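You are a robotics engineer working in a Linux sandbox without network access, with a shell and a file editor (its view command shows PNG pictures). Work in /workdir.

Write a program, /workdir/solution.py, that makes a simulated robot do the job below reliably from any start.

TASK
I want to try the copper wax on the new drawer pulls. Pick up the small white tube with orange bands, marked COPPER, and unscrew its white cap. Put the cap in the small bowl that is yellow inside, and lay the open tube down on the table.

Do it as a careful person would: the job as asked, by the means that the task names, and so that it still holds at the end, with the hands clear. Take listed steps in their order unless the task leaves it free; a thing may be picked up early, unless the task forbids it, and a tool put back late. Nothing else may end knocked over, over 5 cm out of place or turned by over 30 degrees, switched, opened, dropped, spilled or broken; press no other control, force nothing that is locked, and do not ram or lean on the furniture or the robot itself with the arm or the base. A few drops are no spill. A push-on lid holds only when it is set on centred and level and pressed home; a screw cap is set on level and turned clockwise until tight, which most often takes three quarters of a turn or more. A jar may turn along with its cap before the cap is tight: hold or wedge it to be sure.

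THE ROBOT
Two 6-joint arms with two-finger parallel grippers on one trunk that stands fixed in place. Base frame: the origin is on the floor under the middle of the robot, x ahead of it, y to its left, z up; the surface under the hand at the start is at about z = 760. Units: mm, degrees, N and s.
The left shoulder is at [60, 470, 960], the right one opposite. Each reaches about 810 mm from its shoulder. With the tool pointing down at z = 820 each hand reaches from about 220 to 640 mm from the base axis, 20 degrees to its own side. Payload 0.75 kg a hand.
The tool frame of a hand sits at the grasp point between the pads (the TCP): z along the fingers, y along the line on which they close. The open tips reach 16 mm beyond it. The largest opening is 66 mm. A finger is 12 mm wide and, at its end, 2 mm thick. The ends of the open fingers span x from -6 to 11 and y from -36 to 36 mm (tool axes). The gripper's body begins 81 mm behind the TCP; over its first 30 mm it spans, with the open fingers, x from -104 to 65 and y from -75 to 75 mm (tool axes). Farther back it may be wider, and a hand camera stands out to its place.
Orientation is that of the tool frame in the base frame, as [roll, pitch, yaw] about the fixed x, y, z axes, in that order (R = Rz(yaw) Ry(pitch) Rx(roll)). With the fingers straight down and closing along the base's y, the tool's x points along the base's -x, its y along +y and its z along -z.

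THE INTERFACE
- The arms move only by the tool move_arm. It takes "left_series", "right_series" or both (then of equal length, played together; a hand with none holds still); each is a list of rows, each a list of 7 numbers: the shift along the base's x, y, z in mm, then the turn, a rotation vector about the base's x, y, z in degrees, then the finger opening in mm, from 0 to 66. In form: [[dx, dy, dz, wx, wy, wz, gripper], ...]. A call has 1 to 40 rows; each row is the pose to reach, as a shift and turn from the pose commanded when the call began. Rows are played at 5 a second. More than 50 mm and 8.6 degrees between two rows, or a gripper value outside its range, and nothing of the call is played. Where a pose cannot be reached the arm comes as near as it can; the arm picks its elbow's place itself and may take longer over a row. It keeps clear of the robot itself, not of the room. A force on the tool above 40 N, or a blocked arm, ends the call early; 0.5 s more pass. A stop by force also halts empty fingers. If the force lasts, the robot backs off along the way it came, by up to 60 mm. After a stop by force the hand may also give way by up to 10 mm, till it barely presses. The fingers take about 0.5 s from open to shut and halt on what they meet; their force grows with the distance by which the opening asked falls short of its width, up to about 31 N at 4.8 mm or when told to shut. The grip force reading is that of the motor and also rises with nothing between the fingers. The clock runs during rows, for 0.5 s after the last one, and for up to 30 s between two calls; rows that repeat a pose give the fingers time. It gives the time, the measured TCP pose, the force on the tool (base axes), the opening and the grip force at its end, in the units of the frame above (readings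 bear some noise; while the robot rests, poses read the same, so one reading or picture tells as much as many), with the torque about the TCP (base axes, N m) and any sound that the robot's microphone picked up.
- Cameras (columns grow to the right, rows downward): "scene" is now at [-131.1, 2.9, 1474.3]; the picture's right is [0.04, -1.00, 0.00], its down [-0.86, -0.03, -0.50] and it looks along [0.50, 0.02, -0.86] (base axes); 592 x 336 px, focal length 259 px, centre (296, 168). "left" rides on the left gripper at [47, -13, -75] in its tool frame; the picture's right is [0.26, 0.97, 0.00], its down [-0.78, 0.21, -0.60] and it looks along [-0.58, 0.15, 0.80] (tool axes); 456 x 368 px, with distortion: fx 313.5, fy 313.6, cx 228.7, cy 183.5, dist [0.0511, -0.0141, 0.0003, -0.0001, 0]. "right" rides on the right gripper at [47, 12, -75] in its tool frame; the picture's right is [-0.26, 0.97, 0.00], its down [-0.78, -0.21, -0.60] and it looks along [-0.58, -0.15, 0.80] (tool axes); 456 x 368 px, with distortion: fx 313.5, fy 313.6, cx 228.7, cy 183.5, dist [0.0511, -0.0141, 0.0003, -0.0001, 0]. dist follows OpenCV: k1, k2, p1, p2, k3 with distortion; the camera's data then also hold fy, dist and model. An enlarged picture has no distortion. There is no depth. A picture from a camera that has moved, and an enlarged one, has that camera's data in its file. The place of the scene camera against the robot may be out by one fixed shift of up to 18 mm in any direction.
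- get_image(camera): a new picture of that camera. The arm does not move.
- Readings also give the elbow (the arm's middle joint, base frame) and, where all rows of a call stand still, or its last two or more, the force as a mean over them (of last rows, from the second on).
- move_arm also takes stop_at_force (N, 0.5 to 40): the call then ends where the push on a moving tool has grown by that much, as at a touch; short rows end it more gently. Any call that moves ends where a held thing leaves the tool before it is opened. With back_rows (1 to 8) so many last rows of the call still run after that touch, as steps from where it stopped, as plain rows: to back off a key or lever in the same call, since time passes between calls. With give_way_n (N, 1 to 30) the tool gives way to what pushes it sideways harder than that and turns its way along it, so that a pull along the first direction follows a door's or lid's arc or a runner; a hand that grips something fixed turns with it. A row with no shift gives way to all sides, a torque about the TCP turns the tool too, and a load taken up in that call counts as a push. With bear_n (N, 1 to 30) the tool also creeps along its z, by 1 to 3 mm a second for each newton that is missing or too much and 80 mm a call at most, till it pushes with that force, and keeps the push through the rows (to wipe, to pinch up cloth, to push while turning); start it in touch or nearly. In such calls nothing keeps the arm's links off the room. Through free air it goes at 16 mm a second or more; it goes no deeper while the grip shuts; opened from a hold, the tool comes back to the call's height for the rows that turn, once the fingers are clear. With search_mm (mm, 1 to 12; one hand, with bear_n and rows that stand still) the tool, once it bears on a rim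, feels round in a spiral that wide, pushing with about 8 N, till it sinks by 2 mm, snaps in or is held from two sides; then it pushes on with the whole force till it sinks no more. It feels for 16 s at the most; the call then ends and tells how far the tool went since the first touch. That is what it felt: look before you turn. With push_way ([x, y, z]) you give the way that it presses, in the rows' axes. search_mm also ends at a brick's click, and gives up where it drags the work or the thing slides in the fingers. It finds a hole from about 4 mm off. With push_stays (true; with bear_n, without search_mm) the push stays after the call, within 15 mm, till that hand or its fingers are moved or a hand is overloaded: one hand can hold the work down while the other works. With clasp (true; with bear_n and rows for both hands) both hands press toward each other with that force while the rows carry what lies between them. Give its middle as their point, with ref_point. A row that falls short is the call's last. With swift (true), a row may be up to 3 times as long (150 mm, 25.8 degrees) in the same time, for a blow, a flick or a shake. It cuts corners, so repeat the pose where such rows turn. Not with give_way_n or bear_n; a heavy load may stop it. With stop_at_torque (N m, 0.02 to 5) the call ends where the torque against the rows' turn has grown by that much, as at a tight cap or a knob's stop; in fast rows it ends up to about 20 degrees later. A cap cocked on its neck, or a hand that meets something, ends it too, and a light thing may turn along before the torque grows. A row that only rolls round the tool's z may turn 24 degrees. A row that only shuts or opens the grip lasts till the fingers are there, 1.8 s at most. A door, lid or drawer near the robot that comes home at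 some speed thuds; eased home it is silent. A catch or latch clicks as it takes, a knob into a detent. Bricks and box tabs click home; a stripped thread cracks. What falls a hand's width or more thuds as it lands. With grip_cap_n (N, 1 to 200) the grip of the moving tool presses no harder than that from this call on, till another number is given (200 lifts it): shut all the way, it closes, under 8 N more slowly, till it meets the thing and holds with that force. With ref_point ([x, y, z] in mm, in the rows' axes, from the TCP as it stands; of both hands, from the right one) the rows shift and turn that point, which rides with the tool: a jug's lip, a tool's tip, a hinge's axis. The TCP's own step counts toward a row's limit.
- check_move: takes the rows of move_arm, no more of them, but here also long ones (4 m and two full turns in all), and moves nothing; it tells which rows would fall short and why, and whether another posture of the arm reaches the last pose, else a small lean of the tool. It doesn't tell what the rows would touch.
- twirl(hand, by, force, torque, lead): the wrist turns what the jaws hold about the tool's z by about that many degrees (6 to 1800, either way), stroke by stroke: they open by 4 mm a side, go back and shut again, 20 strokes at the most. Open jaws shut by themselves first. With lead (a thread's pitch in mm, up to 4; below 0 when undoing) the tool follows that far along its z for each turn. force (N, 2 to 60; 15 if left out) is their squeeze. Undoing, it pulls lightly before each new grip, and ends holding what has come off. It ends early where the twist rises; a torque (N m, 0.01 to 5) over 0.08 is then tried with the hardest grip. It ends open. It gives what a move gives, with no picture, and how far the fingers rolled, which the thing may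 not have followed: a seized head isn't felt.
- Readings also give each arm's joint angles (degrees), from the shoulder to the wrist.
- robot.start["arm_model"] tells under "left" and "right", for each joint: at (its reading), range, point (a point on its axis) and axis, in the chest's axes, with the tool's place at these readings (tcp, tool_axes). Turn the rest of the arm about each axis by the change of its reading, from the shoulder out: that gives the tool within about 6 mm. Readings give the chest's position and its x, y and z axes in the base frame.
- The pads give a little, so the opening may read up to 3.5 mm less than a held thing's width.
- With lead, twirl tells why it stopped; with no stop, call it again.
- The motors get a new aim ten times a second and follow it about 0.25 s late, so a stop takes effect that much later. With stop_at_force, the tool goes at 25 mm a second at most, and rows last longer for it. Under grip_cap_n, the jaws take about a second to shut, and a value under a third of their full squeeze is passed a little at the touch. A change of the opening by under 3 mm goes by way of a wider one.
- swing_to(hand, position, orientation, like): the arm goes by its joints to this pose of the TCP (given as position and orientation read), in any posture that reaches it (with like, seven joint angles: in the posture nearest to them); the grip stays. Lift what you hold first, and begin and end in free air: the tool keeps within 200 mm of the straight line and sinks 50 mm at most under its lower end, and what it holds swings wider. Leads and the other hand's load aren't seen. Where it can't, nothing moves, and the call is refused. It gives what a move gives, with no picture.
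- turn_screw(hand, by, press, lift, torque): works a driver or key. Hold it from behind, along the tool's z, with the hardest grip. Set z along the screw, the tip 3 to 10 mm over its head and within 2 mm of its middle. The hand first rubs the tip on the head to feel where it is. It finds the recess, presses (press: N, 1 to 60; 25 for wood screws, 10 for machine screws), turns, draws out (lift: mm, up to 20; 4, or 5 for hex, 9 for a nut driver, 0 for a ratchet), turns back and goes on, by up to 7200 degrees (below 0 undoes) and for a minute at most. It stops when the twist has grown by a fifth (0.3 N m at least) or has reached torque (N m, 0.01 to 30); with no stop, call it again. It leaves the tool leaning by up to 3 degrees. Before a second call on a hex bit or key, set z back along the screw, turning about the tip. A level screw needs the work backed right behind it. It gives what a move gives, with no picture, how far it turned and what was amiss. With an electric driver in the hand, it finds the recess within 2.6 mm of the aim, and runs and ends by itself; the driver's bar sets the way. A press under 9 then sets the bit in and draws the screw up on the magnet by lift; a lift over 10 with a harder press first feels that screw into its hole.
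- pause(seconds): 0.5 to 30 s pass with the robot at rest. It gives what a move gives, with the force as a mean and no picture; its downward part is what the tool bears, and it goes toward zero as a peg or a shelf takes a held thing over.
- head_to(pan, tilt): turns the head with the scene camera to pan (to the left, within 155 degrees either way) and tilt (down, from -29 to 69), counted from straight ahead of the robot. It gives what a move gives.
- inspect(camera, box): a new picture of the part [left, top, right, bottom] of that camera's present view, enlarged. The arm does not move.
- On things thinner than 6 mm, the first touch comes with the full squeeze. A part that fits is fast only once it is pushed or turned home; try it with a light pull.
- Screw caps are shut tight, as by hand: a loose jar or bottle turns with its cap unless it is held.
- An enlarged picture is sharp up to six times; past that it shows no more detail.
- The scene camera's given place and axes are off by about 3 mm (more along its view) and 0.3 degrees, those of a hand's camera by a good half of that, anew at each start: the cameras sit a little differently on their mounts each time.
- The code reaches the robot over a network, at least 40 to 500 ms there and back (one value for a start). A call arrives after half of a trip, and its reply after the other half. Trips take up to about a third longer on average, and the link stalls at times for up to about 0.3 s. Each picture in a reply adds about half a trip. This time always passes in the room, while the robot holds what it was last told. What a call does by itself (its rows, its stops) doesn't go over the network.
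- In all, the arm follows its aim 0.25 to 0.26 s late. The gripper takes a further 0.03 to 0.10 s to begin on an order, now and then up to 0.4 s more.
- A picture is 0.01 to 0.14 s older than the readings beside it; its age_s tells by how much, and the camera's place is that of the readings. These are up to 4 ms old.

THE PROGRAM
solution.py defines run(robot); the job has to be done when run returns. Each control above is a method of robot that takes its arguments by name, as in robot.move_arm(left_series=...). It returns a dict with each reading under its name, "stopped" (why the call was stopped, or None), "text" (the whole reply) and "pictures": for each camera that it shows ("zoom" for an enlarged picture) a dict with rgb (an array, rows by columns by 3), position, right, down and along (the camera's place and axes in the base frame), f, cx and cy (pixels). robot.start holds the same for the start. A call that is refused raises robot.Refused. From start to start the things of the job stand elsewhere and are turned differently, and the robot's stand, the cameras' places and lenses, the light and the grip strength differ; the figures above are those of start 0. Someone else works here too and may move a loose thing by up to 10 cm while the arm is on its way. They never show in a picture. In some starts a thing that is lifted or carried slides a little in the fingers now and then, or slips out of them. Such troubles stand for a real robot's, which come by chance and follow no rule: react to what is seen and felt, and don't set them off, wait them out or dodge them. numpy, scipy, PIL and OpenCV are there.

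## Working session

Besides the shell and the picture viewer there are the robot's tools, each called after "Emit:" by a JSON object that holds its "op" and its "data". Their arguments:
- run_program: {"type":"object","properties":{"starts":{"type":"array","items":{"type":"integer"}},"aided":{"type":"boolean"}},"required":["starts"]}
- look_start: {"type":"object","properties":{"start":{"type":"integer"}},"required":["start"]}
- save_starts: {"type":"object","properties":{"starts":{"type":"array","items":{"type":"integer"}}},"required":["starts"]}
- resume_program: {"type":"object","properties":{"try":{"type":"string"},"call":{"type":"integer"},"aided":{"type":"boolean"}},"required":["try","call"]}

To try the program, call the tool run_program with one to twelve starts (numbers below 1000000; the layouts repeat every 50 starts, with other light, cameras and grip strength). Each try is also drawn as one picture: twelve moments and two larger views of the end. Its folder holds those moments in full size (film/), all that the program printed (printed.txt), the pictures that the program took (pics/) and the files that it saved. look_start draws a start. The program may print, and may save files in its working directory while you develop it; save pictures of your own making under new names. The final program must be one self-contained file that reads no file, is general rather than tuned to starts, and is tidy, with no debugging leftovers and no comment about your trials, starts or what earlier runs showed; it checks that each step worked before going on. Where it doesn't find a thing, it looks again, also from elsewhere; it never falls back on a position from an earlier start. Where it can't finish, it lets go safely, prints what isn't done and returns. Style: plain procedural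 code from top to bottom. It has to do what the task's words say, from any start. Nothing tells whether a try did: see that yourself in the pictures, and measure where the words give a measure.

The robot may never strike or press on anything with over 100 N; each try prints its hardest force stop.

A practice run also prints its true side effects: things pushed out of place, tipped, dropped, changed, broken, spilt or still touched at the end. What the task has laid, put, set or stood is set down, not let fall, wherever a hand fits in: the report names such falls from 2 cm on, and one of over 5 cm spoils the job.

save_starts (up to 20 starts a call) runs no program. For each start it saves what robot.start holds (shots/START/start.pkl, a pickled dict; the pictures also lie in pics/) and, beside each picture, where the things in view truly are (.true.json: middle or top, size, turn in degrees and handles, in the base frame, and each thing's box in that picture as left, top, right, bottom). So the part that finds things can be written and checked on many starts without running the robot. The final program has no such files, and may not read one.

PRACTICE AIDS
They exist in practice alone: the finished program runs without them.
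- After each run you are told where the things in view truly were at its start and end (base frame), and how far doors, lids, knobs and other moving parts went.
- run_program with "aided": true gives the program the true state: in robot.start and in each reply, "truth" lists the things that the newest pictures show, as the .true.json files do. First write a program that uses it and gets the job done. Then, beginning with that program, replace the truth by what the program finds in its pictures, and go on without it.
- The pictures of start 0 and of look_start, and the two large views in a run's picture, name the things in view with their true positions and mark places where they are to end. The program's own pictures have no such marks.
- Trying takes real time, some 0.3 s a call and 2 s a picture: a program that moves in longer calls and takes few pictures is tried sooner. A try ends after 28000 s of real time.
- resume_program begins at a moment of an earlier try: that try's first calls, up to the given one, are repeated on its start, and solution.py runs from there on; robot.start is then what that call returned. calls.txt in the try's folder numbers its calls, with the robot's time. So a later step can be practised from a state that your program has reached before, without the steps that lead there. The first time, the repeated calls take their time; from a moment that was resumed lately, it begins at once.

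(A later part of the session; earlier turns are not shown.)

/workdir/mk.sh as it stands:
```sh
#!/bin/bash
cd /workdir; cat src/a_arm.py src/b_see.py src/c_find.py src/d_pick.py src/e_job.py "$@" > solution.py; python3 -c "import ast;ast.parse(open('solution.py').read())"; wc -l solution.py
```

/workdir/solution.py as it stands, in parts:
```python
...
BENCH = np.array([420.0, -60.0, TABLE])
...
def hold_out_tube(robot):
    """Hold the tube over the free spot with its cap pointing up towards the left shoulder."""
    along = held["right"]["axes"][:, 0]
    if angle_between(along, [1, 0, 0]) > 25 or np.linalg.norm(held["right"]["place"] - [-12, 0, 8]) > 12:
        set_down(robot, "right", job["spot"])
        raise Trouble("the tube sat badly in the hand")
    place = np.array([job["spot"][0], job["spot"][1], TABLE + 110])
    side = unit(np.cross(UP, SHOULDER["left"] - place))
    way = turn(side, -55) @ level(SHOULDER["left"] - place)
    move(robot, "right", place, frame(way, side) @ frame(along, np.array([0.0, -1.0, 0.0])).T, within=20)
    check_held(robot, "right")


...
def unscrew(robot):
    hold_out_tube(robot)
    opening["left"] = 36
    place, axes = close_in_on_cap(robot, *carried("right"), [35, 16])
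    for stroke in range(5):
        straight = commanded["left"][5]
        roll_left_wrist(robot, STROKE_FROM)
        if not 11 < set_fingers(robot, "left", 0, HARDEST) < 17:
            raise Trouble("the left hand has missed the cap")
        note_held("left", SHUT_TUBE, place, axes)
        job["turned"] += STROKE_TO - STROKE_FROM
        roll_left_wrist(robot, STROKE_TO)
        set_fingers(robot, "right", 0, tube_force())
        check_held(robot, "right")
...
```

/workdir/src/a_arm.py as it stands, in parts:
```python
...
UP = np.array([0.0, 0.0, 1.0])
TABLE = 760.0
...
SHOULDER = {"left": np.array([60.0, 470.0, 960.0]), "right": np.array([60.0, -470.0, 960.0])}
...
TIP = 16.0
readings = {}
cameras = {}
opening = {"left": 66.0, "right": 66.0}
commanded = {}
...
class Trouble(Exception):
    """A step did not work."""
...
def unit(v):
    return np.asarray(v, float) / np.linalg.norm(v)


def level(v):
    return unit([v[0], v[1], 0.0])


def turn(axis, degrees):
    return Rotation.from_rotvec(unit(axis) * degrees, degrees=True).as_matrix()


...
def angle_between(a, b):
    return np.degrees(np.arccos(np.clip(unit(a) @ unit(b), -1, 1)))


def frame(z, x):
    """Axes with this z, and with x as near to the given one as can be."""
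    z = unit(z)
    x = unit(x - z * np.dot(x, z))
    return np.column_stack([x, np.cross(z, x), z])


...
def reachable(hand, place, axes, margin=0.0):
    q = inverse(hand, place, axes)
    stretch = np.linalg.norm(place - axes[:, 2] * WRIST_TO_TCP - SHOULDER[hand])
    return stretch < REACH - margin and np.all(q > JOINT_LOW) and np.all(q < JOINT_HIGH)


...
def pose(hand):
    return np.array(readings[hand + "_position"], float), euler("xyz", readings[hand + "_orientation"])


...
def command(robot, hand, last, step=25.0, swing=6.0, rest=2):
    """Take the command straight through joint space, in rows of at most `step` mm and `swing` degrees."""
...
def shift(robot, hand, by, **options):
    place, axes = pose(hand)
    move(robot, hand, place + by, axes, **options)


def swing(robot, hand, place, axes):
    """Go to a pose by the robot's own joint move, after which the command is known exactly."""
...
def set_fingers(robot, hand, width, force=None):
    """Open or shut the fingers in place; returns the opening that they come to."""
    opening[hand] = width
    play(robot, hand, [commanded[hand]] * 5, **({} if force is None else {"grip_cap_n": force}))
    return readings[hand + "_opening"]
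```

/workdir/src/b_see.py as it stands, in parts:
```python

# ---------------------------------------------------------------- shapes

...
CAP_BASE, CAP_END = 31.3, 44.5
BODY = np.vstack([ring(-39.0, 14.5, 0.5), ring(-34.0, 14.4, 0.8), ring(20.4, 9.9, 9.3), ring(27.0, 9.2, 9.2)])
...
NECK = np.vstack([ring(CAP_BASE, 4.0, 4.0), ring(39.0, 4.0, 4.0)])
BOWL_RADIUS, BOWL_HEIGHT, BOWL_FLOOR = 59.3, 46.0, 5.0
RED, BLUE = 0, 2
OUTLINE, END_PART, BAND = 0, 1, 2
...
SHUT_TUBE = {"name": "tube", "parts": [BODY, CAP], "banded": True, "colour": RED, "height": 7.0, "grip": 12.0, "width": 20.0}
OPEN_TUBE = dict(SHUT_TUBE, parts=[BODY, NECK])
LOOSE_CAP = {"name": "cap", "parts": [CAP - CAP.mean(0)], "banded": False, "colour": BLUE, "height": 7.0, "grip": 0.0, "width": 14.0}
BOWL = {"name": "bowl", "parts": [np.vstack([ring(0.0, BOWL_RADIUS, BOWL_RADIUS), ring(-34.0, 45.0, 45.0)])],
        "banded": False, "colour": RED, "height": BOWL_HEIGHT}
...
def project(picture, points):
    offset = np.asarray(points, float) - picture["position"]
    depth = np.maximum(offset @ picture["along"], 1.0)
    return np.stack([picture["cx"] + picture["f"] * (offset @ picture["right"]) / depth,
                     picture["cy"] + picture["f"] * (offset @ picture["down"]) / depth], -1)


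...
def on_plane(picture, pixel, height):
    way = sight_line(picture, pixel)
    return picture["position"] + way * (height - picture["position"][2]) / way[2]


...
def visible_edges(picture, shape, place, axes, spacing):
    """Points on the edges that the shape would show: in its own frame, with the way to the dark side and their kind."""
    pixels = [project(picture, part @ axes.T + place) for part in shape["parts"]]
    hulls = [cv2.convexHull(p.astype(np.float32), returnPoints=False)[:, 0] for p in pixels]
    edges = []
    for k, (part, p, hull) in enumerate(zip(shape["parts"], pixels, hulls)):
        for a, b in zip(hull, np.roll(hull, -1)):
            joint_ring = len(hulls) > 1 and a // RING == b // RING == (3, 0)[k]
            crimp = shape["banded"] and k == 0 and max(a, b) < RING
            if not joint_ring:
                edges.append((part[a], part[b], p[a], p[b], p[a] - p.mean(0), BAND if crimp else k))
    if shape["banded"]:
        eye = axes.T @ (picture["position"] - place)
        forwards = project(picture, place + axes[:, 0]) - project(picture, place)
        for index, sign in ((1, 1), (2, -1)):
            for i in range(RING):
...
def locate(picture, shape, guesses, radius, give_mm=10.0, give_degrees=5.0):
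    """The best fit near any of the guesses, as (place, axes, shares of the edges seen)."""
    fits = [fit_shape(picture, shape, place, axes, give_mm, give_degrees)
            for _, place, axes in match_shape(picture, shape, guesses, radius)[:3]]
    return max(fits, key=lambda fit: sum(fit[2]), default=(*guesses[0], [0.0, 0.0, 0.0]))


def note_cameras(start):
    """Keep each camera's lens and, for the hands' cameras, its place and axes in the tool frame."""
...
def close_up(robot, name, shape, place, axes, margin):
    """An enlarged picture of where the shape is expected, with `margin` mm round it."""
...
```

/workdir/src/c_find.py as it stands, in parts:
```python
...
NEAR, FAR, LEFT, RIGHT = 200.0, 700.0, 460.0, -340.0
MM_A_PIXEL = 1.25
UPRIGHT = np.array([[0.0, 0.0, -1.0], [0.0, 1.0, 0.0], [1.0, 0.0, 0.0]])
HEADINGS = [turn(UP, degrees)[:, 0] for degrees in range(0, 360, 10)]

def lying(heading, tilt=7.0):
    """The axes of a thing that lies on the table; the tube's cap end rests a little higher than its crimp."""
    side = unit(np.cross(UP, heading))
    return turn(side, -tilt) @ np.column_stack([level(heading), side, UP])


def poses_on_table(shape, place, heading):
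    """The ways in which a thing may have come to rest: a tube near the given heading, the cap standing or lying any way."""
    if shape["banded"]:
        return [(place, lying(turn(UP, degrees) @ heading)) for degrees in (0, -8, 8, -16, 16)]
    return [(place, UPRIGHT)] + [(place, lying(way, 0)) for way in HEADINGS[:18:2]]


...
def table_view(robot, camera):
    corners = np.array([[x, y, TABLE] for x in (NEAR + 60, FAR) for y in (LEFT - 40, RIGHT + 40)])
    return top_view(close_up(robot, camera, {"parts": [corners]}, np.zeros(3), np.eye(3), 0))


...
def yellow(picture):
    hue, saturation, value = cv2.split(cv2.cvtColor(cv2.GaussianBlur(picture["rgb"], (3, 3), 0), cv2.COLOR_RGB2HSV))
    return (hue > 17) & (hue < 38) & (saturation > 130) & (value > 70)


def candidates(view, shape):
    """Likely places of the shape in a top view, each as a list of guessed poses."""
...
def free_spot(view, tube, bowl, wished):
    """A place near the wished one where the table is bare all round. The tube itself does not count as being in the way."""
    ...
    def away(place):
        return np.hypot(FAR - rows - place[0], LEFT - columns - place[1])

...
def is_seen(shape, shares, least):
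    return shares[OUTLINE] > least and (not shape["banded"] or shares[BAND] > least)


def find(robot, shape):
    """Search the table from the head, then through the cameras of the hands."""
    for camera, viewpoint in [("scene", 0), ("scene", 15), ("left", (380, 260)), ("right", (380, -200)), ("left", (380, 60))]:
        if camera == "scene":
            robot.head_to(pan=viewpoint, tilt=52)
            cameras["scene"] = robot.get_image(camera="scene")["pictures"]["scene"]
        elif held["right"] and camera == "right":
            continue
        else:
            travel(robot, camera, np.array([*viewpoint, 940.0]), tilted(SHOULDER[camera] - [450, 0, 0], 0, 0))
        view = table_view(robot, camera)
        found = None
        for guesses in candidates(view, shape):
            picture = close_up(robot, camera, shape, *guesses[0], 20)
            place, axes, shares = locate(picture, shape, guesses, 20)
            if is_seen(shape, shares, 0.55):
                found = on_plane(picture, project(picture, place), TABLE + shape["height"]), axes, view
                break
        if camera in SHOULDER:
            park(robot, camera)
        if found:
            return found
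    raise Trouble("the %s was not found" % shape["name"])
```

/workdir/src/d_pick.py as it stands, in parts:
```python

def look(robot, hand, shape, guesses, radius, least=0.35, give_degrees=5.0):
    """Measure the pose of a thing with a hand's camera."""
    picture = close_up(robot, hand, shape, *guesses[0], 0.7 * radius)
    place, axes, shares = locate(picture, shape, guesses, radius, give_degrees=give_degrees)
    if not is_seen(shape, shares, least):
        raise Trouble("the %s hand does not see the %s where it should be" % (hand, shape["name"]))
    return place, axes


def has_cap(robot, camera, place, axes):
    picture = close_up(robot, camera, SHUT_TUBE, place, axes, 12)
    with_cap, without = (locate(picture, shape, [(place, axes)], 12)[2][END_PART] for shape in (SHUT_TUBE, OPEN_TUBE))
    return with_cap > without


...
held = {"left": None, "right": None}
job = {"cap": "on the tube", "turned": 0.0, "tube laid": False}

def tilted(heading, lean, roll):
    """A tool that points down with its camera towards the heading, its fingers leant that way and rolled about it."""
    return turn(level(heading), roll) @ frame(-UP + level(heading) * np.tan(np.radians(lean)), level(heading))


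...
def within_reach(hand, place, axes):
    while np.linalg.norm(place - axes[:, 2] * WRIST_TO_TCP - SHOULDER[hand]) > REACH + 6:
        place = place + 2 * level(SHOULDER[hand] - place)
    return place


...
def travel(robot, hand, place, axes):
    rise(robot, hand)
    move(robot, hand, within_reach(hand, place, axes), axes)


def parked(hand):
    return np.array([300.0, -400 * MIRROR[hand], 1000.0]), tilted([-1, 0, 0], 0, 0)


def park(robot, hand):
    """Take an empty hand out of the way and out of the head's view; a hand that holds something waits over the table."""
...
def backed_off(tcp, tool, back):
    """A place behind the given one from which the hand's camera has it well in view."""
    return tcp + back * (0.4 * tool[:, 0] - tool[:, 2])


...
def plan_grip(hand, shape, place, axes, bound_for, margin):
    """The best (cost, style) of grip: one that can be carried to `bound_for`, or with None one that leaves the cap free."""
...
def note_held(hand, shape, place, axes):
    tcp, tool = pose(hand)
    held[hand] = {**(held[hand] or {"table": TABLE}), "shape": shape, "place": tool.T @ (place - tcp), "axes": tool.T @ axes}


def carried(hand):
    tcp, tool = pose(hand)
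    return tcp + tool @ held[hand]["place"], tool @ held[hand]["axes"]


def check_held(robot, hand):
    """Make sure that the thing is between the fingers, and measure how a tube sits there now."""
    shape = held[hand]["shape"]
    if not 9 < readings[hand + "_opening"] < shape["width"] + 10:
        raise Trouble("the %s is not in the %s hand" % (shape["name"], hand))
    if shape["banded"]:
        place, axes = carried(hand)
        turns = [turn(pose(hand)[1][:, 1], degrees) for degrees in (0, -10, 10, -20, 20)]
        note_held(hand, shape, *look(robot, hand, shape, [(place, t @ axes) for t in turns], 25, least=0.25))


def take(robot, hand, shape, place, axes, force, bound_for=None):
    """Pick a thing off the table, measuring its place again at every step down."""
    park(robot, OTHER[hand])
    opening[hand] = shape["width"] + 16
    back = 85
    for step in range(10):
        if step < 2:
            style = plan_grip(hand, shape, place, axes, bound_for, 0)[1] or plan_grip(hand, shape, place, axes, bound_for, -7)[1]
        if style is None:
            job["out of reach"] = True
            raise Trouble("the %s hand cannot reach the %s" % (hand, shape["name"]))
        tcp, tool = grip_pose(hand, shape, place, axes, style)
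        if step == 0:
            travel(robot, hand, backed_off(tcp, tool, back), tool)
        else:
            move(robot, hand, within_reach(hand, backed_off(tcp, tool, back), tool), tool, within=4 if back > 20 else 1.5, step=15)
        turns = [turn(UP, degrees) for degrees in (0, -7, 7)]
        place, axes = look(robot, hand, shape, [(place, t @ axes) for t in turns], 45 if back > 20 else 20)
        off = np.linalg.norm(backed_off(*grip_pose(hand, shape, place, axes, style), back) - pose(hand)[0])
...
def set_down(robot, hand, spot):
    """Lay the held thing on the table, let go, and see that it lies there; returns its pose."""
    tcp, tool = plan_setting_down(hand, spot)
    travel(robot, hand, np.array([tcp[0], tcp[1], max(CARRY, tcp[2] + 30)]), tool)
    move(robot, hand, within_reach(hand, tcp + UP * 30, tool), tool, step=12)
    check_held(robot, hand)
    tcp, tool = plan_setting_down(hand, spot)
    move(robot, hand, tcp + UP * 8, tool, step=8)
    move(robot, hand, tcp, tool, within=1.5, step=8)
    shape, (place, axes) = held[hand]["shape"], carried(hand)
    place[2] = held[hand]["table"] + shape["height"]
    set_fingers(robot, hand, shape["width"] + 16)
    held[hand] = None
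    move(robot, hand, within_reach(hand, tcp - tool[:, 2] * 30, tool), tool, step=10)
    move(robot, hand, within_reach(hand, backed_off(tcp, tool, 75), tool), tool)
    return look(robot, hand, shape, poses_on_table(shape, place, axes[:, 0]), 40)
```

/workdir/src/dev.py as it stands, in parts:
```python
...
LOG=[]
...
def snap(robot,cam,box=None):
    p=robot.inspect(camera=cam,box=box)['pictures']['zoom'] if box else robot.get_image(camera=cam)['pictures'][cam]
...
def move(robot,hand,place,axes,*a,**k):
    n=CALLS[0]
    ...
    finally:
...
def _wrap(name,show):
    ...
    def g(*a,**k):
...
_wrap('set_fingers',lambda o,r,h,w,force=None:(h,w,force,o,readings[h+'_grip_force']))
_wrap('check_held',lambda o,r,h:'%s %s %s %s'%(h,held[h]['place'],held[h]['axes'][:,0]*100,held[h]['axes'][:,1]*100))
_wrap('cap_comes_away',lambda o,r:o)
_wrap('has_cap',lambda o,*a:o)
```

View /workdir/pics/m.png

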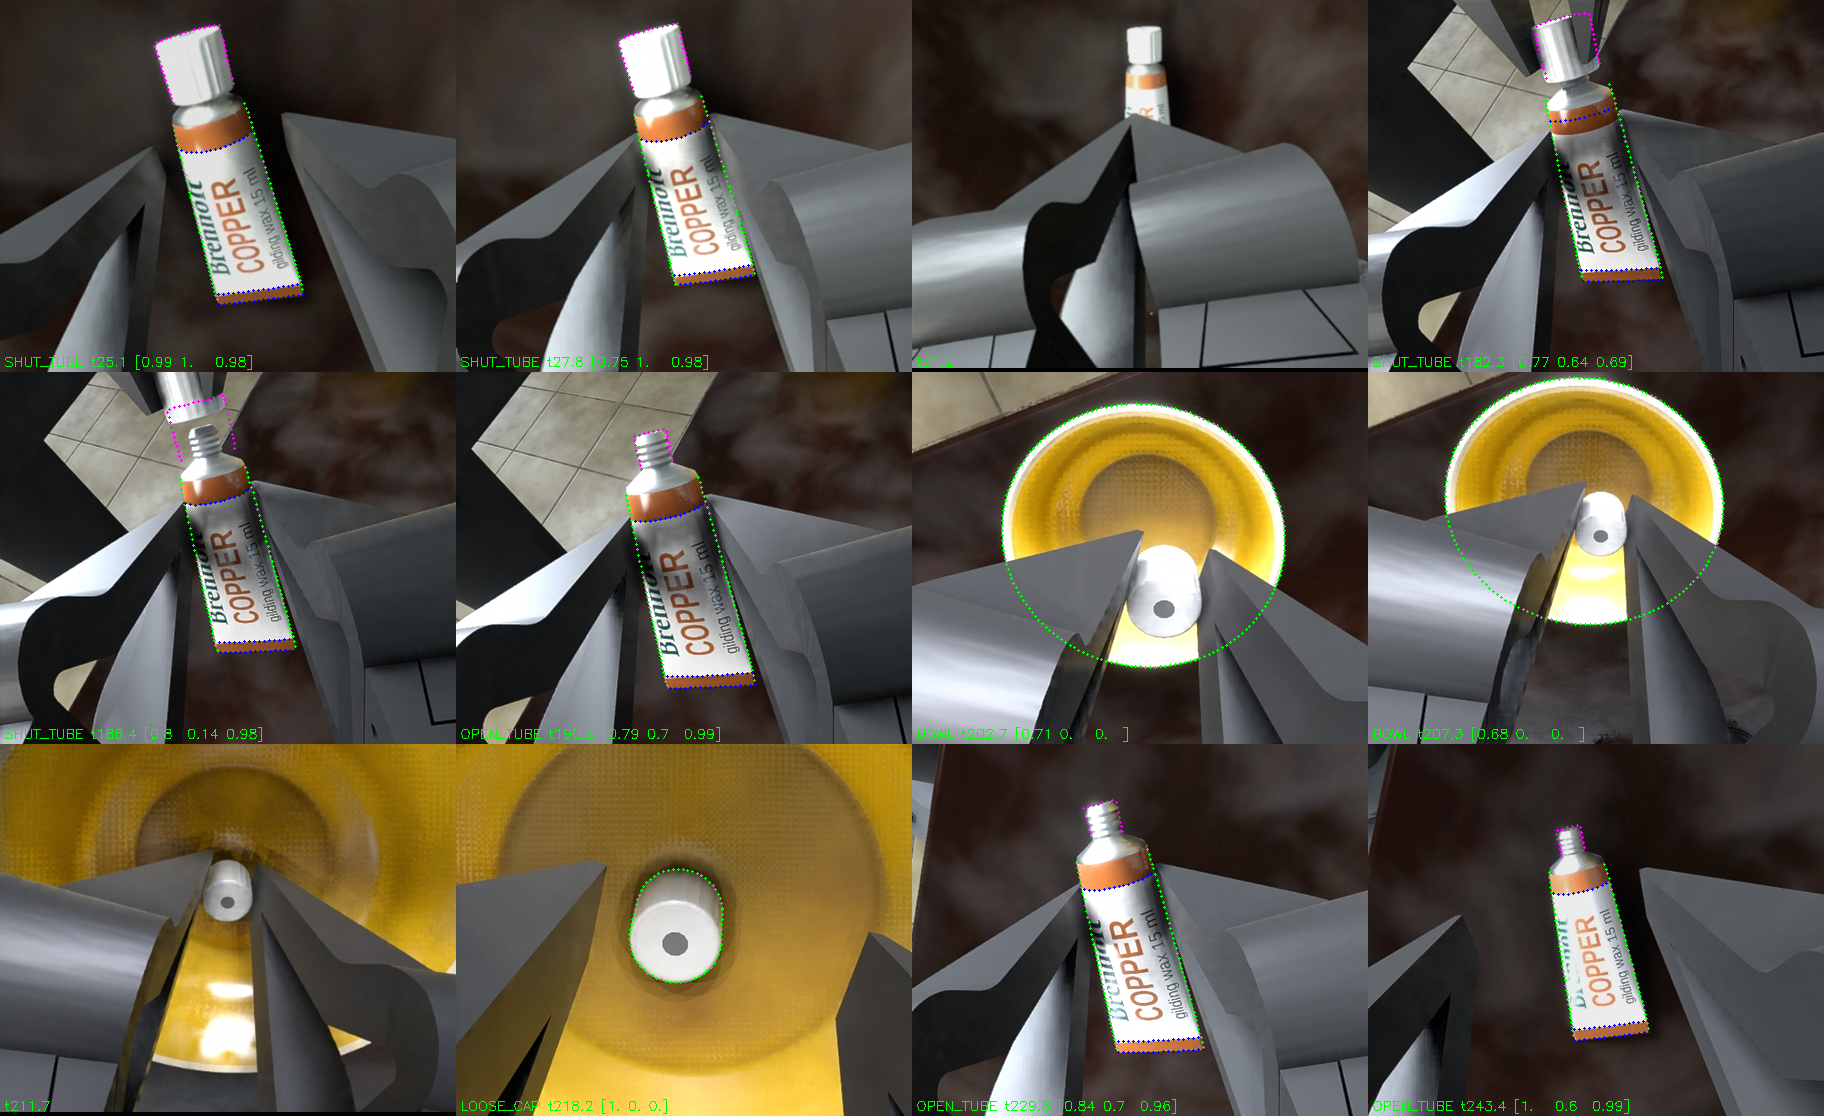

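```bash
cd /workdir && python3 - <<'E'
def sub(f,a,b):
    s=open(f).read(); assert a in s,(f,a); open(f,'w').write(s.replace(a,b))
sub('src/b_see.py','joint_ring = len(hulls) > 1 and','joint_ring = shape["banded"] and')
sub('src/b_see.py','OPEN_TUBE = dict(SHUT_TUBE, parts=[BODY, NECK])\n','OPEN_TUBE = dict(SHUT_TUBE, parts=[BODY, NECK])\nTUBE_BODY = dict(SHUT_TUBE, parts=[BODY])\n')
sub('src/b_see.py','59.3, 46.0, 5.0','59.5, 46.0, 7.0')
s=open('src/c_find.py').read()
s=s[:s.index('def find(')]+'''def find(robot, shape):
    """Search the table from the head, then through the cameras of the hands; returns the thing's place and axes."""
    viewpoints = [("scene", 0), ("left", job.get("bowl", BENCH + [0, 300, 0])), ("left", BENCH + [0, 80, 0]),
                  ("right", BENCH - [0, 80, 0]), ("scene", 20), ("scene", -20)]
    for camera, viewpoint in viewpoints:
        if camera == "scene":
            robot.head_to(pan=viewpoint, tilt=52)
            cameras["scene"] = robot.get_image(camera="scene")["pictures"]["scene"]
        elif camera == "right" and held["right"]:
            continue
        else:
            tool = tilted(SHOULDER[camera] - viewpoint, 0, 0)
            travel(robot, camera, backed_off(np.array([viewpoint[0], viewpoint[1], TABLE]), tool, 200), tool)
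        fits = []
        for guesses in candidates(table_view(robot, camera), shape):
            picture = close_up(robot, camera, shape, *guesses[0], 20)
            place, axes, shares = locate(picture, shape, guesses, 20)
            if is_seen(shape, shares, 0.8 if shape is LOOSE_CAP else 0.55):
                fits.append((sum(shares), on_plane(picture, project(picture, place), TABLE + shape["height"]), axes))
                if shape is not LOOSE_CAP:
                    break
        if camera in SHOULDER:
            park(robot, camera)
        if fits:
            return max(fits, key=lambda fit: fit[0])[1:]
    raise Trouble("the %s was not found" % shape["name"])
'''
s=s.replace('MM_A_PIXEL = 1.25\n','MM_A_PIXEL = 1.25\nBENCH = np.array([420.0, -60.0, TABLE])\n')
open('src/c_find.py','w').write(s)

f='src/d_pick.py'
s=open(f).read()
a=s.index('def has_cap('); b=s.index('# ------',a)
s=s[:a]+s[b:]
s=s.replace('least=0.35','least=0.5')
s=s.replace('job = {"cap": "on the tube", "turned": 0.0, "tube laid": False}','job = {"cap": "on the tube", "strokes": 0, "picks": 0, "tube laid": False}')
a=s.index('def check_held('); b=s.index('def take(')
s=s[:a]+'''def grips_something(hand):
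    return opening[hand] == 0 and readings[hand + "_opening"] > 4


def check_held(robot, hand):
    """Make sure that the thing is still between the fingers. For a tube, tell whether its seat there could be measured."""
    shape = held[hand]["shape"]
    if not grips_something(hand):
        raise Trouble("the %s is not in the %s hand" % (shape["name"], hand))
    if shape is LOOSE_CAP:
        return True
    place, axes = carried(hand)
    picture = close_up(robot, hand, SHUT_TUBE, place, axes, 18)
    for angles in ((0, -8, 8), range(-48, 49, 8)):
        guesses = [(place, turn(pose(hand)[1][:, 1], degrees) @ axes) for degrees in angles]
        seen_place, seen_axes, shares = locate(picture, TUBE_BODY, guesses, 25)
        if shares[OUTLINE] > 0.3 and shares[BAND] > 0.7:
            note_held(hand, shape, seen_place, seen_axes)
            return True
    return False


def let_go(robot, hand, width):
    """Open the fingers and draw them back along their own length."""
    set_fingers(robot, hand, width)
    held[hand] = None
    tcp, tool = pose(hand)
    move(robot, hand, within_reach(hand, tcp - tool[:, 2] * 35, tool), tool, step=10)


'''+s[b:]
s=s.replace('''            job["out of reach"] = True\n''','')
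s=s.replace('''    set_fingers(robot, hand, shape["width"] + 16)
    held[hand] = None
    move(robot, hand, within_reach(hand, tcp - tool[:, 2] * 30, tool), tool, step=10)
''','''    let_go(robot, hand, shape["width"] + 16)
''')
open(f,'w').write(s)
E
cat > src/e_job.py <<'E'


# ---------------------------------------------------------------- the job

# Squeeze in N: more than about 8 N presses wax out of the tube once its cap is loose.
FIRM, GENTLE, HARDEST = 18.0, 6.0, 200.0
STROKE_FROM, STROKE_TO = -150.0, 160.0
CAP_IN_FINGERS = 11.0


def tube_force():
    return FIRM if job["cap"] == "on the tube" and job["strokes"] == 0 else GENTLE


def check_cap(robot):
    """See whether the tube in the right hand has its cap on."""
    place, axes = carried("right")
    picture = close_up(robot, "right", SHUT_TUBE, place, axes, 12)
    shut, opened = (fit_shape(picture, shape, place, axes, 1.0, 1.0)[2][END_PART] for shape in (SHUT_TUBE, OPEN_TUBE))
    held["right"]["shape"] = SHUT_TUBE if shut > opened else OPEN_TUBE
    if job["cap"] != "in the bowl":
        job["cap"] = "on the tube" if shut > opened else "off"


def fetch_tube(robot):
    """Get the tube into the right hand, moving it nearer first if that hand cannot grip it well where it lies."""
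    shape = SHUT_TUBE if job["cap"] == "on the tube" else OPEN_TUBE
    place, axes = find(robot, shape)
    job["view"], job["tube"] = table_view(robot, "scene"), place
    job["spot"] = free_spot(job["view"], place, job["bowl"], BENCH)
    job["picks"] += 1
    if plan_grip("right", shape, place, axes, None, 0)[0] > (15 if job["picks"] < 3 else 3):
        hand = min(SHOULDER, key=lambda side: plan_grip(side, shape, place, axes, job["spot"], 0)[0])
        take(robot, hand, shape, place, axes, tube_force(), bound_for=job["spot"])
        axes = set_down(robot, hand, job["spot"])[1]
        place, axes = job["spot"] + UP * shape["height"], lying(axes[:, 0])
    take(robot, "right", shape, place, axes, tube_force())
    if job["strokes"]:
        check_cap(robot)


def hold_out_tube(robot):
    """Hold the tube over the free spot with its cap pointing up towards the left shoulder."""
    seen = check_held(robot, "right")
    along = held["right"]["axes"][:, 0]
    if not seen or angle_between(along, [1, 0, 0]) > 25 or np.linalg.norm(held["right"]["place"] - [-12, 0, 8]) > 12:
        set_down(robot, "right", job["spot"])
        raise Trouble("the tube sat badly in the hand")
    place = job["spot"] + UP * 110
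    side = unit(np.cross(UP, SHOULDER["left"] - place))
    way = turn(side, -55) @ level(SHOULDER["left"] - place)
    move(robot, "right", place, frame(way, side) @ frame(along, np.array([0.0, -1.0, 0.0])).T, within=20)
    check_held(robot, "right")


def cap_grip_pose(place, axes, back):
    tool = frame(-axes[:, 0], -UP)
    return place + axes[:, 0] * (CAP_END - CAP_IN_FINGERS + TIP + back) + tool[:, 0] * 25 * (back > 20), tool


def close_in_on_cap(robot, place, axes, steps):
    """Bring the open left fingers round the cap, in line with the tube; returns the tube's pose as that hand sees it."""
    for step, back in enumerate(steps + [0, 0, 0, 0]):
        move(robot, "left", *cap_grip_pose(place, axes, back), within=4 if back > 20 else 1.5)
        angles = (0, -5, 5, -10, 10) if back > 20 else (0,)
        cap = place + axes[:, 0] * 35
        turns = [turn(axes[:, 1], a) @ turn(axes[:, 2], b) for a in angles for b in angles]
        place, axes = look(robot, "left", SHUT_TUBE, [(cap + t @ (place - cap), t @ axes) for t in turns],
                           30 if back > 20 else 15, least=0.35, give_degrees=5 if back > 20 else 0.5)
        if step >= len(steps) and np.linalg.norm(cap_grip_pose(place, axes, 0)[0] - pose("left")[0]) < 2:
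            return place, axes
    raise Trouble("the left hand does not settle on the cap")


def roll_left_wrist(robot, to):
    command(robot, "left", np.append(commanded["left"][:5], to), swing=12)


def cap_comes_away(robot):
    """Pull lightly on the cap and tell whether it leaves the tube; if not, take the pull off again."""
    before = commanded["left"]
    out = -pose("left")[1][:, 2]
    check_held(robot, "right")
    apart = pose("left")[0] - carried("right")[0]
    shift(robot, "left", out * 10, step=3)
    check_held(robot, "right")
    if (pose("left")[0] - carried("right")[0] - apart) @ out > 4.5:
        return True
    command(robot, "left", before)
    return False


def note_cap_in_left_hand():
    tcp, tool = pose("left")
    note_held("left", LOOSE_CAP, tcp + tool[:, 2] * (TIP - CAP_IN_FINGERS + (CAP_END - CAP_BASE) / 2), tool @ UPRIGHT)
    job["cap"] = "off"


def unscrew(robot):
    """Turn the cap anticlockwise with the left wrist, stroke by stroke, until it comes away."""
    hold_out_tube(robot)
    opening["left"] = 36
    place, axes = close_in_on_cap(robot, *carried("right"), [35, 16])
    for stroke in range(5):
        straight, tube_in_tool = commanded["left"][5], (place, axes)
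        note_held("left", SHUT_TUBE, place, axes)
        roll_left_wrist(robot, STROKE_FROM)
        if not 11 < set_fingers(robot, "left", 0, HARDEST) < 17:
            raise Trouble("the left hand has missed the cap")
        job["strokes"] += 1
        roll_left_wrist(robot, STROKE_TO)
        set_fingers(robot, "right", 0, GENTLE)
        if cap_comes_away(robot):
            break
        set_fingers(robot, "left", 30)
        roll_left_wrist(robot, straight)
        place, axes = close_in_on_cap(robot, place, axes, [])
    else:
        job["strokes"] = 0
        set_fingers(robot, "right", 0, FIRM)
        raise Trouble("the cap does not come off")
    shift(robot, "left", -pose("left")[1][:, 2] * 35, step=6)
    check_held(robot, "left" if False else "right")
    check_cap(robot)
    if job["cap"] != "off":
        raise Trouble("the cap is still on the tube")
    note_cap_in_left_hand()
    check_held(robot, "left")


def fetch_cap(robot):
    """Pick up the cap from where it has fallen."""
    place, axes = find(robot, LOOSE_CAP)
    take(robot, "left", LOOSE_CAP, place, axes, FIRM, bound_for=job["bowl"])


def release_pose(bowl):
    """The pose in which the left hand holds the cap just over the bottom of the bowl."""
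    for lean in range(0, -37, -4):
        tool = tilted(SHOULDER["left"] - bowl, lean, 0)
        tcp = bowl + UP * (BOWL_FLOOR - BOWL_HEIGHT + LOOSE_CAP["height"] + 3) - tool @ held["left"]["place"]
        if reachable("left", tcp, tool, 5):
            return tcp, tool
    raise Trouble("the left hand cannot reach the bowl")


def put_cap_in_bowl(robot):
    park(robot, "right")
    bowl, axes = job["bowl"], UPRIGHT
    tcp, tool = release_pose(bowl)
    travel(robot, "left", backed_off(tcp, tool, 120), tool)
    for back in (65, 0):
        bowl, axes = look(robot, "left", BOWL, [(bowl, axes)], 40, least=0.4, give_degrees=3)
        tcp, tool = release_pose(bowl)
        move(robot, "left", within_reach("left", backed_off(tcp, tool, back), tool), tool, within=3, step=12)
    ahead = yellow(robot.get_image(camera="left")["pictures"]["left"])
    print("    yellow", ahead[:len(ahead) // 4].mean())
    if ahead[:len(ahead) // 4].mean() < 0.3:
        raise Trouble("the bowl is not under the cap")
    check_held(robot, "left")
    place = carried("left")[0]
    let_go(robot, "left", 26)
    move(robot, "left", within_reach("left", backed_off(tcp, tool, 70), tool), tool)
    job["bowl"] = look(robot, "left", BOWL, [(bowl, axes)], 40, least=0.4, give_degrees=3)[0]
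    cap = look(robot, "left", LOOSE_CAP, poses_on_table(LOOSE_CAP, place, None), 35)[0]
    if np.linalg.norm((cap - job["bowl"])[:2]) > 45:
        raise Trouble("the cap is not in the bowl")
    job["cap"] = "in the bowl"
    park(robot, "left")


def lay_tube_down(robot):
    job["spot"] = free_spot(job["view"], job["tube"], job["bowl"], job["spot"])
    axes = set_down(robot, "right", job["spot"])[1]
    if abs(axes[2, 0]) > 0.4:
        raise Trouble("the tube does not lie flat")
    job["tube laid"] = True
    park(robot, "right")


def take_stock(robot):
    """After a trouble: find out what each hand still holds, and get both hands clear."""
    readings.update(robot.pause(seconds=1))
    for hand in SHOULDER:
        if not grips_something(hand):
            held[hand] = None
    left_has_tube = held["left"] and held["left"]["shape"] is not LOOSE_CAP
    if left_has_tube and held["right"]:
        check_held(robot, "right")
        if np.linalg.norm(carried("left")[0] - carried("right")[0]) < 25:
            held["left"], left_has_tube = None, False
    for hand in SHOULDER:
        if not held[hand] and np.linalg.norm(pose(hand)[0] - parked(hand)[0]) > 25:
            let_go(robot, hand, 36)
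            park(robot, hand)
    if left_has_tube:
        roll_left_wrist(robot, 0)
        if job["strokes"] and not check_held(robot, "left"):
            note_cap_in_left_hand()
        else:
            set_down(robot, "left", job["spot"])
    for hand in ("right", "left"):
        park(robot, hand)
    if held["right"] and check_held(robot, "right") and job["strokes"]:
        check_cap(robot)


def work(robot):
    """Do whatever is still to be done."""
    job["bowl"] = find(robot, BOWL)[0]
    while not job["tube laid"]:
        if job["cap"] == "off" and held["left"]:
            put_cap_in_bowl(robot)
        elif job["cap"] == "off":
            fetch_cap(robot)
        elif not held["right"]:
            fetch_tube(robot)
        elif job["cap"] == "on the tube":
            unscrew(robot)
        else:
            lay_tube_down(robot)


def give_up(robot):
    """Set down whatever is in the hands and say what is left undone."""
    for hand, aside in (("right", 0), ("left", 70)):
        try:
            if held[hand] and grips_something(hand):
                set_down(robot, hand, job["spot"] + [0, aside, 0])
            held[hand] = None
            park(robot, hand)
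        except (Trouble, robot.Refused) as trouble:
            print("While letting go:", trouble)
    if job["cap"] == "on the tube":
        print("Not done: the cap is not unscrewed.")
    if job["cap"] != "in the bowl":
        print("Not done: the cap is not in the bowl.")
    if not job["tube laid"]:
        print("Not done: the open tube is not known to be laid down.")


def run(robot):
    readings.update(robot.start)
    note_cameras(robot.start)
    for hand in SHOULDER:
        swing(robot, hand, *parked(hand))
    for attempt in range(12):
        try:
            if attempt:
                take_stock(robot)
            work(robot)
            print("Done: the cap is in the bowl and the open tube lies on the table.")
            return
        except (Trouble, robot.Refused) as trouble:
            print("Trouble:", trouble)
    give_up(robot)
E
python3 - <<'E'
def sub(f,a,b):
    s=open(f).read(); assert a in s,(f,a); open(f,'w').write(s.replace(a,b))
sub('/workdir/src/e_job.py','check_held(robot, "left" if False else "right")','check_held(robot, "right")')
sub('/workdir/src/e_job.py','straight, tube_in_tool = commanded["left"][5], (place, axes)','straight = commanded["left"][5]')
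sub('/workdir/src/dev.py',"_wrap('has_cap',lambda o,*a:o)","""_wrap('check_cap',lambda o,*a:job['cap'])
_fit=fit_shape
def fit_shape(picture,shape,place,axes,a,b):
    out=_fit(picture,shape,place,axes,a,b)
    if a==1.0:
        LOG.append(dict(pic=picture,shape=[n for n,v in globals().items() if v is shape][0],out=out,t=readings.get('t'))); print('  capfit',len(LOG)-1,np.round(np.array(out[2])*100))
    return out
_ts=take_stock
def take_stock(robot):
    print('   STOCK t',readings['t'],job['cap'],{h:held[h] and held[h]['shape']['name'] for h in held}); snap(robot,'left'); snap(robot,'right'); _ts(robot)""")
sub('/workdir/src/dev.py',"'%s %s %s %s'%(h,","'%s %s %s %s %s'%(o,h,")
E
./mk.sh src/dev.py
```

```text
1021 solution.py
```

Emit:
{"op": "run_program", "data": {"starts": [7,0,1,2,3,5,6,8,9,10,11,12]}}

```text
start 7: the program ran to its end; ended at 166 s after 111 calls; force stops 0; side effects: none; picture: runs/020_start7/film.png
truly, at the start (base frame, mm): copper wax tube middle [462.0, -23.0, 767.0], turned -135.0 degrees; small bowl middle [478.0, 282.0, 783.0], turned 119.0 degrees; tube cap middle [435.0, 3.0, 772.0], turned -135.0 degrees; empty sleeve middle [610.0, -278.0, 761.0]; pull sleeve middle [670.0, -93.0, 770.0]; wrapped cup pull middle [672.0, -104.0, 772.0], turned 100.0 degrees; wrapped cup pull middle [680.0, 93.0, 772.0], turned -110.0 degrees; pull sleeve middle [677.0, 82.0, 770.0]; cup pull middle [670.0, 218.0, 771.0], turned 10.0 degrees
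truly, at the end (base frame, mm): copper wax tube middle [425.0, -61.0, 767.0], turned -149.0 degrees; small bowl middle [478.0, 282.0, 783.0], turned 119.0 degrees; tube cap middle [482.0, 281.0, 774.0], turned -56.0 degrees; empty sleeve middle [610.0, -278.0, 761.0]
Done: the cap is in the bowl and the open tube lies on the table.

start 0: the program ran to its end; ended at 222 s after 138 calls; force stops 0; side effects: none; picture: runs/020_start0/film.png
truly, at the start (base frame, mm): copper wax tube middle [462.0, 27.0, 767.0], turned -135.0 degrees; small bowl middle [466.0, 227.0, 783.0], turned -12.0 degrees; tube cap middle [435.0, 53.0, 772.0], turned -135.0 degrees; cup pull middle [669.0, 268.0, 771.0], turned 10.0 degrees; wrapped cup pull middle [680.0, 143.0, 772.0], turned -110.0 degrees; pull sleeve middle [677.0, 132.0, 770.0]; cup pull middle [736.0, 359.0, 771.0], turned -168.0 degrees; empty sleeve middle [610.0, -228.0, 761.0]; pull sleeve middle [670.0, -43.0, 770.0]; wrapped cup pull middle [672.0, -54.0, 772.0], turned 100.0 degrees; machine screw middle [802.0, 295.0, 764.0], turned 37.0 degrees; machine screw middle [808.0, 292.0, 764.0], turned -142.0 degrees
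truly, at the end (base frame, mm): copper wax tube middle [422.0, -62.0, 767.0], turned -145.0 degrees; small bowl middle [466.0, 227.0, 783.0], turned -12.0 degrees; tube cap middle [462.0, 230.0, 774.0], turned -25.0 degrees; empty sleeve middle [610.0, -228.0, 761.0]; cross screwdriver middle [650.0, -550.0, 775.0], turned -80.0 degrees
Done: the cap is in the bowl and the open tube lies on the table.

start 1: the program ran to its end; ended at 468 s after 334 calls; force stops 1, the hardest at 40 N; side effects: none; picture: runs/020_start1/film.png
truly, at the start (base frame, mm): copper wax tube middle [512.0, -73.0, 767.0], turned -135.0 degrees; small bowl middle [405.0, 72.0, 783.0], turned -12.0 degrees; empty sleeve middle [660.0, -328.0, 761.0]
truly, at the end (base frame, mm): copper wax tube middle [424.0, -81.0, 767.0], turned 28.0 degrees; small bowl middle [405.0, 72.0, 783.0], turned -12.0 degrees; tube cap middle [404.0, 73.0, 774.0], turned 107.0 degrees; empty sleeve middle [660.0, -328.0, 761.0]
Trouble: the right hand was stopped: stopped in row 10 (right hand): the held thing left the tool; the commanded pose is now the measured one
Trouble: the right hand was stopped: stopped in row 9 (right hand): the held thing left the tool; the commanded pose is now the measured one
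Trouble: the right hand was stopped: stopped in row 9 (right hand): the held thing left the tool; the commanded pose is now the measured one
Trouble: the right hand was stopped: stopped in row 3 (right hand): the force on the tool passed its limit at 40 N (the readings are from after the st
Trouble: the tube sat badly in the hand
Trouble: the right hand was stopped: stopped in row 9 (right hand): the held thing left the tool; the commanded pose is now the measured one
Trouble: the right hand was stopped: stopped in row 9 (right hand): the held thing left the tool; the commanded pose is now the measured one
Done: the cap is in the bowl and the open tube lies on the table.

start 2: the program ran to its end; ended at 193 s after 107 calls; force stops 0; side effects: none; picture: runs/020_start2/film.png
truly, at the start (base frame, mm): copper wax tube middle [462.0, -23.0, 767.0], turned -135.0 degrees; small bowl middle [331.0, 120.0, 783.0], turned -77.0 degrees; tube cap middle [435.0, 3.0, 772.0], turned -135.0 degrees; empty sleeve middle [610.0, -278.0, 761.0]; pull sleeve middle [670.0, -93.0, 770.0]; wrapped cup pull middle [672.0, -104.0, 772.0], turned 100.0 degrees; pull sleeve middle [677.0, 82.0, 770.0]; wrapped cup pull middle [680.0, 93.0, 772.0], turned -110.0 degrees; cup pull middle [670.0, 218.0, 771.0], turned 10.0 degrees
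truly, at the end (base frame, mm): copper wax tube middle [423.0, -64.0, 767.0], turned -144.0 degrees; small bowl middle [331.0, 120.0, 783.0], turned -77.0 degrees; tube cap middle [331.0, 124.0, 774.0], turned -29.0 degrees; empty sleeve middle [610.0, -278.0, 761.0]
Done: the cap is in the bowl and the open tube lies on the table.

start 3: the program ran to its end; ended at 234 s after 141 calls; force stops 0; side effects: none; picture: runs/020_start3/film.png
truly, at the start (base frame, mm): copper wax tube middle [412.0, -23.0, 767.0], turned -135.0 degrees; small bowl middle [372.0, 120.0, 783.0], turned 101.0 degrees; tube cap middle [385.0, 3.0, 772.0], turned -135.0 degrees; empty sleeve middle [560.0, -278.0, 761.0]; pull sleeve middle [620.0, -93.0, 770.0]; wrapped cup pull middle [622.0, -104.0, 772.0], turned 100.0 degrees; cup pull middle [620.0, 218.0, 771.0], turned 10.0 degrees; wrapped cup pull middle [630.0, 93.0, 772.0], turned -110.0 degrees; pull sleeve middle [627.0, 82.0, 770.0]; pull sleeve middle [732.0, -250.0, 770.0]; wrapped cup pull middle [743.0, -247.0, 772.0], turned -165.0 degrees
truly, at the end (base frame, mm): copper wax tube middle [422.0, -58.0, 767.0], turned 23.0 degrees; small bowl middle [372.0, 120.0, 783.0], turned 101.0 degrees; tube cap middle [376.0, 115.0, 774.0], turned 108.0 degrees; empty sleeve middle [560.0, -278.0, 761.0]; cross screwdriver middle [600.0, -600.0, 775.0], turned -80.0 degrees; cup pull middle [620.0, 218.0, 771.0], turned 10.0 degrees
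Trouble: the right hand was stopped: stopped in row 10 (right hand): the held thing left the tool; the commanded pose is now the measured one
Done: the cap is in the bowl and the open tube lies on the table.

start 5: the program ran to its end; ended at 187 s after 104 calls; force stops 0; side effects: none; picture: runs/020_start5/film.png
truly, at the start (base frame, mm): copper wax tube middle [462.0, -23.0, 767.0], turned -135.0 degrees; small bowl middle [461.0, 113.0, 783.0], turned 177.0 degrees; empty sleeve middle [610.0, -278.0, 761.0]; pull sleeve middle [677.0, 82.0, 770.0]; wrapped cup pull middle [680.0, 93.0, 772.0], turned -110.0 degrees; pull sleeve middle [670.0, -93.0, 770.0]; wrapped cup pull middle [672.0, -104.0, 772.0], turned 100.0 degrees; cup pull middle [670.0, 218.0, 771.0], turned 10.0 degrees
truly, at the end (base frame, mm): copper wax tube middle [423.0, -58.0, 767.0], turned -149.0 degrees; small bowl middle [461.0, 113.0, 783.0], turned 177.0 degrees; tube cap middle [459.0, 114.0, 774.0], turned -39.0 degrees; empty sleeve middle [610.0, -278.0, 761.0]
Done: the cap is in the bowl and the open tube lies on the table.

start 6: the program ran to its end; ended at 171 s after 103 calls; force stops 0; side effects: none; picture: runs/020_start6/film.png
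truly, at the start (base frame, mm): copper wax tube middle [462.0, -73.0, 767.0], turned -135.0 degrees; small bowl middle [428.0, 81.0, 783.0], turned -54.0 degrees; tube cap middle [435.0, -47.0, 772.0], turned -135.0 degrees; empty sleeve middle [610.0, -328.0, 761.0]; pull sleeve middle [669.0, -143.0, 770.0]; wrapped cup pull middle [672.0, -154.0, 772.0], turned 100.0 degrees; pull sleeve middle [677.0, 32.0, 770.0]; wrapped cup pull middle [680.0, 43.0, 772.0], turned -110.0 degrees
truly, at the end (base frame, mm): copper wax tube middle [421.0, -61.0, 767.0], turned -145.0 degrees; small bowl middle [428.0, 81.0, 783.0], turned -54.0 degrees; empty sleeve middle [610.0, -328.0, 761.0]; tube cap middle [427.0, 79.0, 774.0], turned -35.0 degrees
Done: the cap is in the bowl and the open tube lies on the table.

start 8: the program ran to its end; ended at 173 s after 119 calls; force stops 1, the hardest at 40 N; side effects: none; picture: runs/020_start8/film.png
truly, at the start (base frame, mm): copper wax tube middle [462.0, -23.0, 767.0], turned -135.0 degrees; small bowl middle [415.0, 240.0, 783.0], turned -7.0 degrees; tube cap middle [435.0, 3.0, 772.0], turned -135.0 degrees; empty sleeve middle [610.0, -278.0, 761.0]; pull sleeve middle [670.0, -93.0, 770.0]; wrapped cup pull middle [672.0, -104.0, 772.0], turned 100.0 degrees
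truly, at the end (base frame, mm): copper wax tube middle [414.0, -54.0, 767.0], turned -145.0 degrees; small bowl middle [415.0, 240.0, 783.0], turned -7.0 degrees; tube cap middle [414.0, 237.0, 774.0], turned -34.0 degrees; empty sleeve middle [610.0, -278.0, 761.0]
Trouble: the right hand was stopped: stopped in row 3 (right hand): the force on the tool passed its limit at 40 N (the readings are from after the st
Done: the cap is in the bowl and the open tube lies on the table.

start 9: the program ran to its end; ended at 186 s after 105 calls; force stops 0; side effects: none; picture: runs/020_start9/film.png
truly, at the start (base frame, mm): copper wax tube middle [462.0, -23.0, 767.0], turned -135.0 degrees; small bowl middle [392.0, 218.0, 783.0], turned -16.0 degrees; tube cap middle [435.0, 3.0, 772.0], turned -135.0 degrees; cup pull middle [669.0, 218.0, 771.0], turned 10.0 degrees; wrapped cup pull middle [680.0, 93.0, 772.0], turned -110.0 degrees; pull sleeve middle [677.0, 82.0, 770.0]; empty sleeve middle [610.0, -278.0, 761.0]; pull sleeve middle [670.0, -93.0, 770.0]; wrapped cup pull middle [672.0, -104.0, 772.0], turned 100.0 degrees; cup pull middle [736.0, 309.0, 771.0], turned -168.0 degrees
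truly, at the end (base frame, mm): copper wax tube middle [422.0, -65.0, 767.0], turned -152.0 degrees; small bowl middle [392.0, 218.0, 783.0], turned -16.0 degrees; tube cap middle [393.0, 216.0, 774.0], turned -42.0 degrees; empty sleeve middle [610.0, -278.0, 761.0]
Done: the cap is in the bowl and the open tube lies on the table.

start 10: the program ran to its end; ended at 174 s after 105 calls; force stops 0; side effects: none; picture: runs/020_start10/film.png
truly, at the start (base frame, mm): copper wax tube middle [462.0, -23.0, 767.0], turned -135.0 degrees; small bowl middle [444.0, 249.0, 783.0], turned -69.0 degrees; tube cap middle [435.0, 3.0, 772.0], turned -135.0 degrees; empty sleeve middle [610.0, -278.0, 761.0]; pull sleeve middle [670.0, -93.0, 770.0]; wrapped cup pull middle [672.0, -104.0, 772.0], turned 100.0 degrees; pull sleeve middle [677.0, 82.0, 770.0]; wrapped cup pull middle [680.0, 93.0, 772.0], turned -110.0 degrees; cup pull middle [670.0, 218.0, 771.0], turned 10.0 degrees
truly, at the end (base frame, mm): copper wax tube middle [423.0, -61.0, 767.0], turned -148.0 degrees; small bowl middle [444.0, 249.0, 783.0], turned -69.0 degrees; tube cap middle [448.0, 247.0, 774.0], turned -58.0 degrees; empty sleeve middle [610.0, -278.0, 761.0]
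Done: the cap is in the bowl and the open tube lies on the table.

start 11: the program ran to its end; ended at 258 s after 136 calls; force stops 0; side effects: none; picture: runs/020_start11/film.png
truly, at the start (base frame, mm): copper wax tube middle [462.0, 27.0, 767.0], turned -135.0 degrees; small bowl middle [407.0, 208.0, 783.0], turned 77.0 degrees; tube cap middle [435.0, 53.0, 772.0], turned -135.0 degrees; empty sleeve middle [610.0, -228.0, 761.0]
truly, at the end (base frame, mm): copper wax tube middle [422.0, -56.0, 767.0], turned -145.0 degrees; small bowl middle [407.0, 208.0, 783.0], turned 77.0 degrees; tube cap middle [403.0, 209.0, 774.0], turned -25.0 degrees; empty sleeve middle [610.0, -228.0, 761.0]; cross screwdriver middle [650.0, -550.0, 775.0], turned -80.0 degrees
Done: the cap is in the bowl and the open tube lies on the table.

start 12: the program ran to its end; ended at 1061 s after 692 calls; force stops 0; side effects: none; picture: runs/020_start12/film.png
truly, at the start (base frame, mm): copper wax tube middle [412.0, 27.0, 767.0], turned -135.0 degrees; small bowl middle [458.0, 248.0, 783.0], turned -27.0 degrees; tube cap middle [385.0, 53.0, 772.0], turned -135.0 degrees; empty sleeve middle [560.0, -228.0, 761.0]; pull sleeve middle [620.0, -43.0, 770.0]; wrapped cup pull middle [622.0, -54.0, 772.0], turned 100.0 degrees; pull sleeve middle [627.0, 132.0, 770.0]; wrapped cup pull middle [630.0, 143.0, 772.0], turned -110.0 degrees; cup pull middle [620.0, 268.0, 771.0], turned 10.0 degrees
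truly, at the end (base frame, mm): copper wax tube middle [289.0, 199.0, 767.0], turned -13.0 degrees; small bowl middle [459.0, 251.0, 783.0], turned -30.0 degrees; empty sleeve middle [560.0, -228.0, 761.0]; cross screwdriver middle [600.0, -550.0, 775.0], turned -80.0 degrees; cup pull middle [620.0, 268.0, 771.0], turned 10.0 degrees
Trouble: the right hand was stopped: stopped in row 4 (right hand): the held thing left the tool; the commanded pose is now the measured one
Trouble: the left hand does not see the tube where it should be
Trouble: the left hand was stopped: stopped in row 8 (right hand): the held thing left the tool; the commanded pose is now the measured one
Trouble: the left hand was stopped: stopped in row 9 (left hand): the held thing left the tool; the commanded pose is now the measured one
Trouble: the cap was not found
Trouble: the cap was not found
Trouble: the cap was not found
Trouble: the cap was not found
Trouble: the cap was not found
Trouble: the cap was not found
Trouble: the cap was not found
Trouble: the cap was not found
Not done: the cap is not in the bowl.
Not done: the open tube is not known to be laid down.
```

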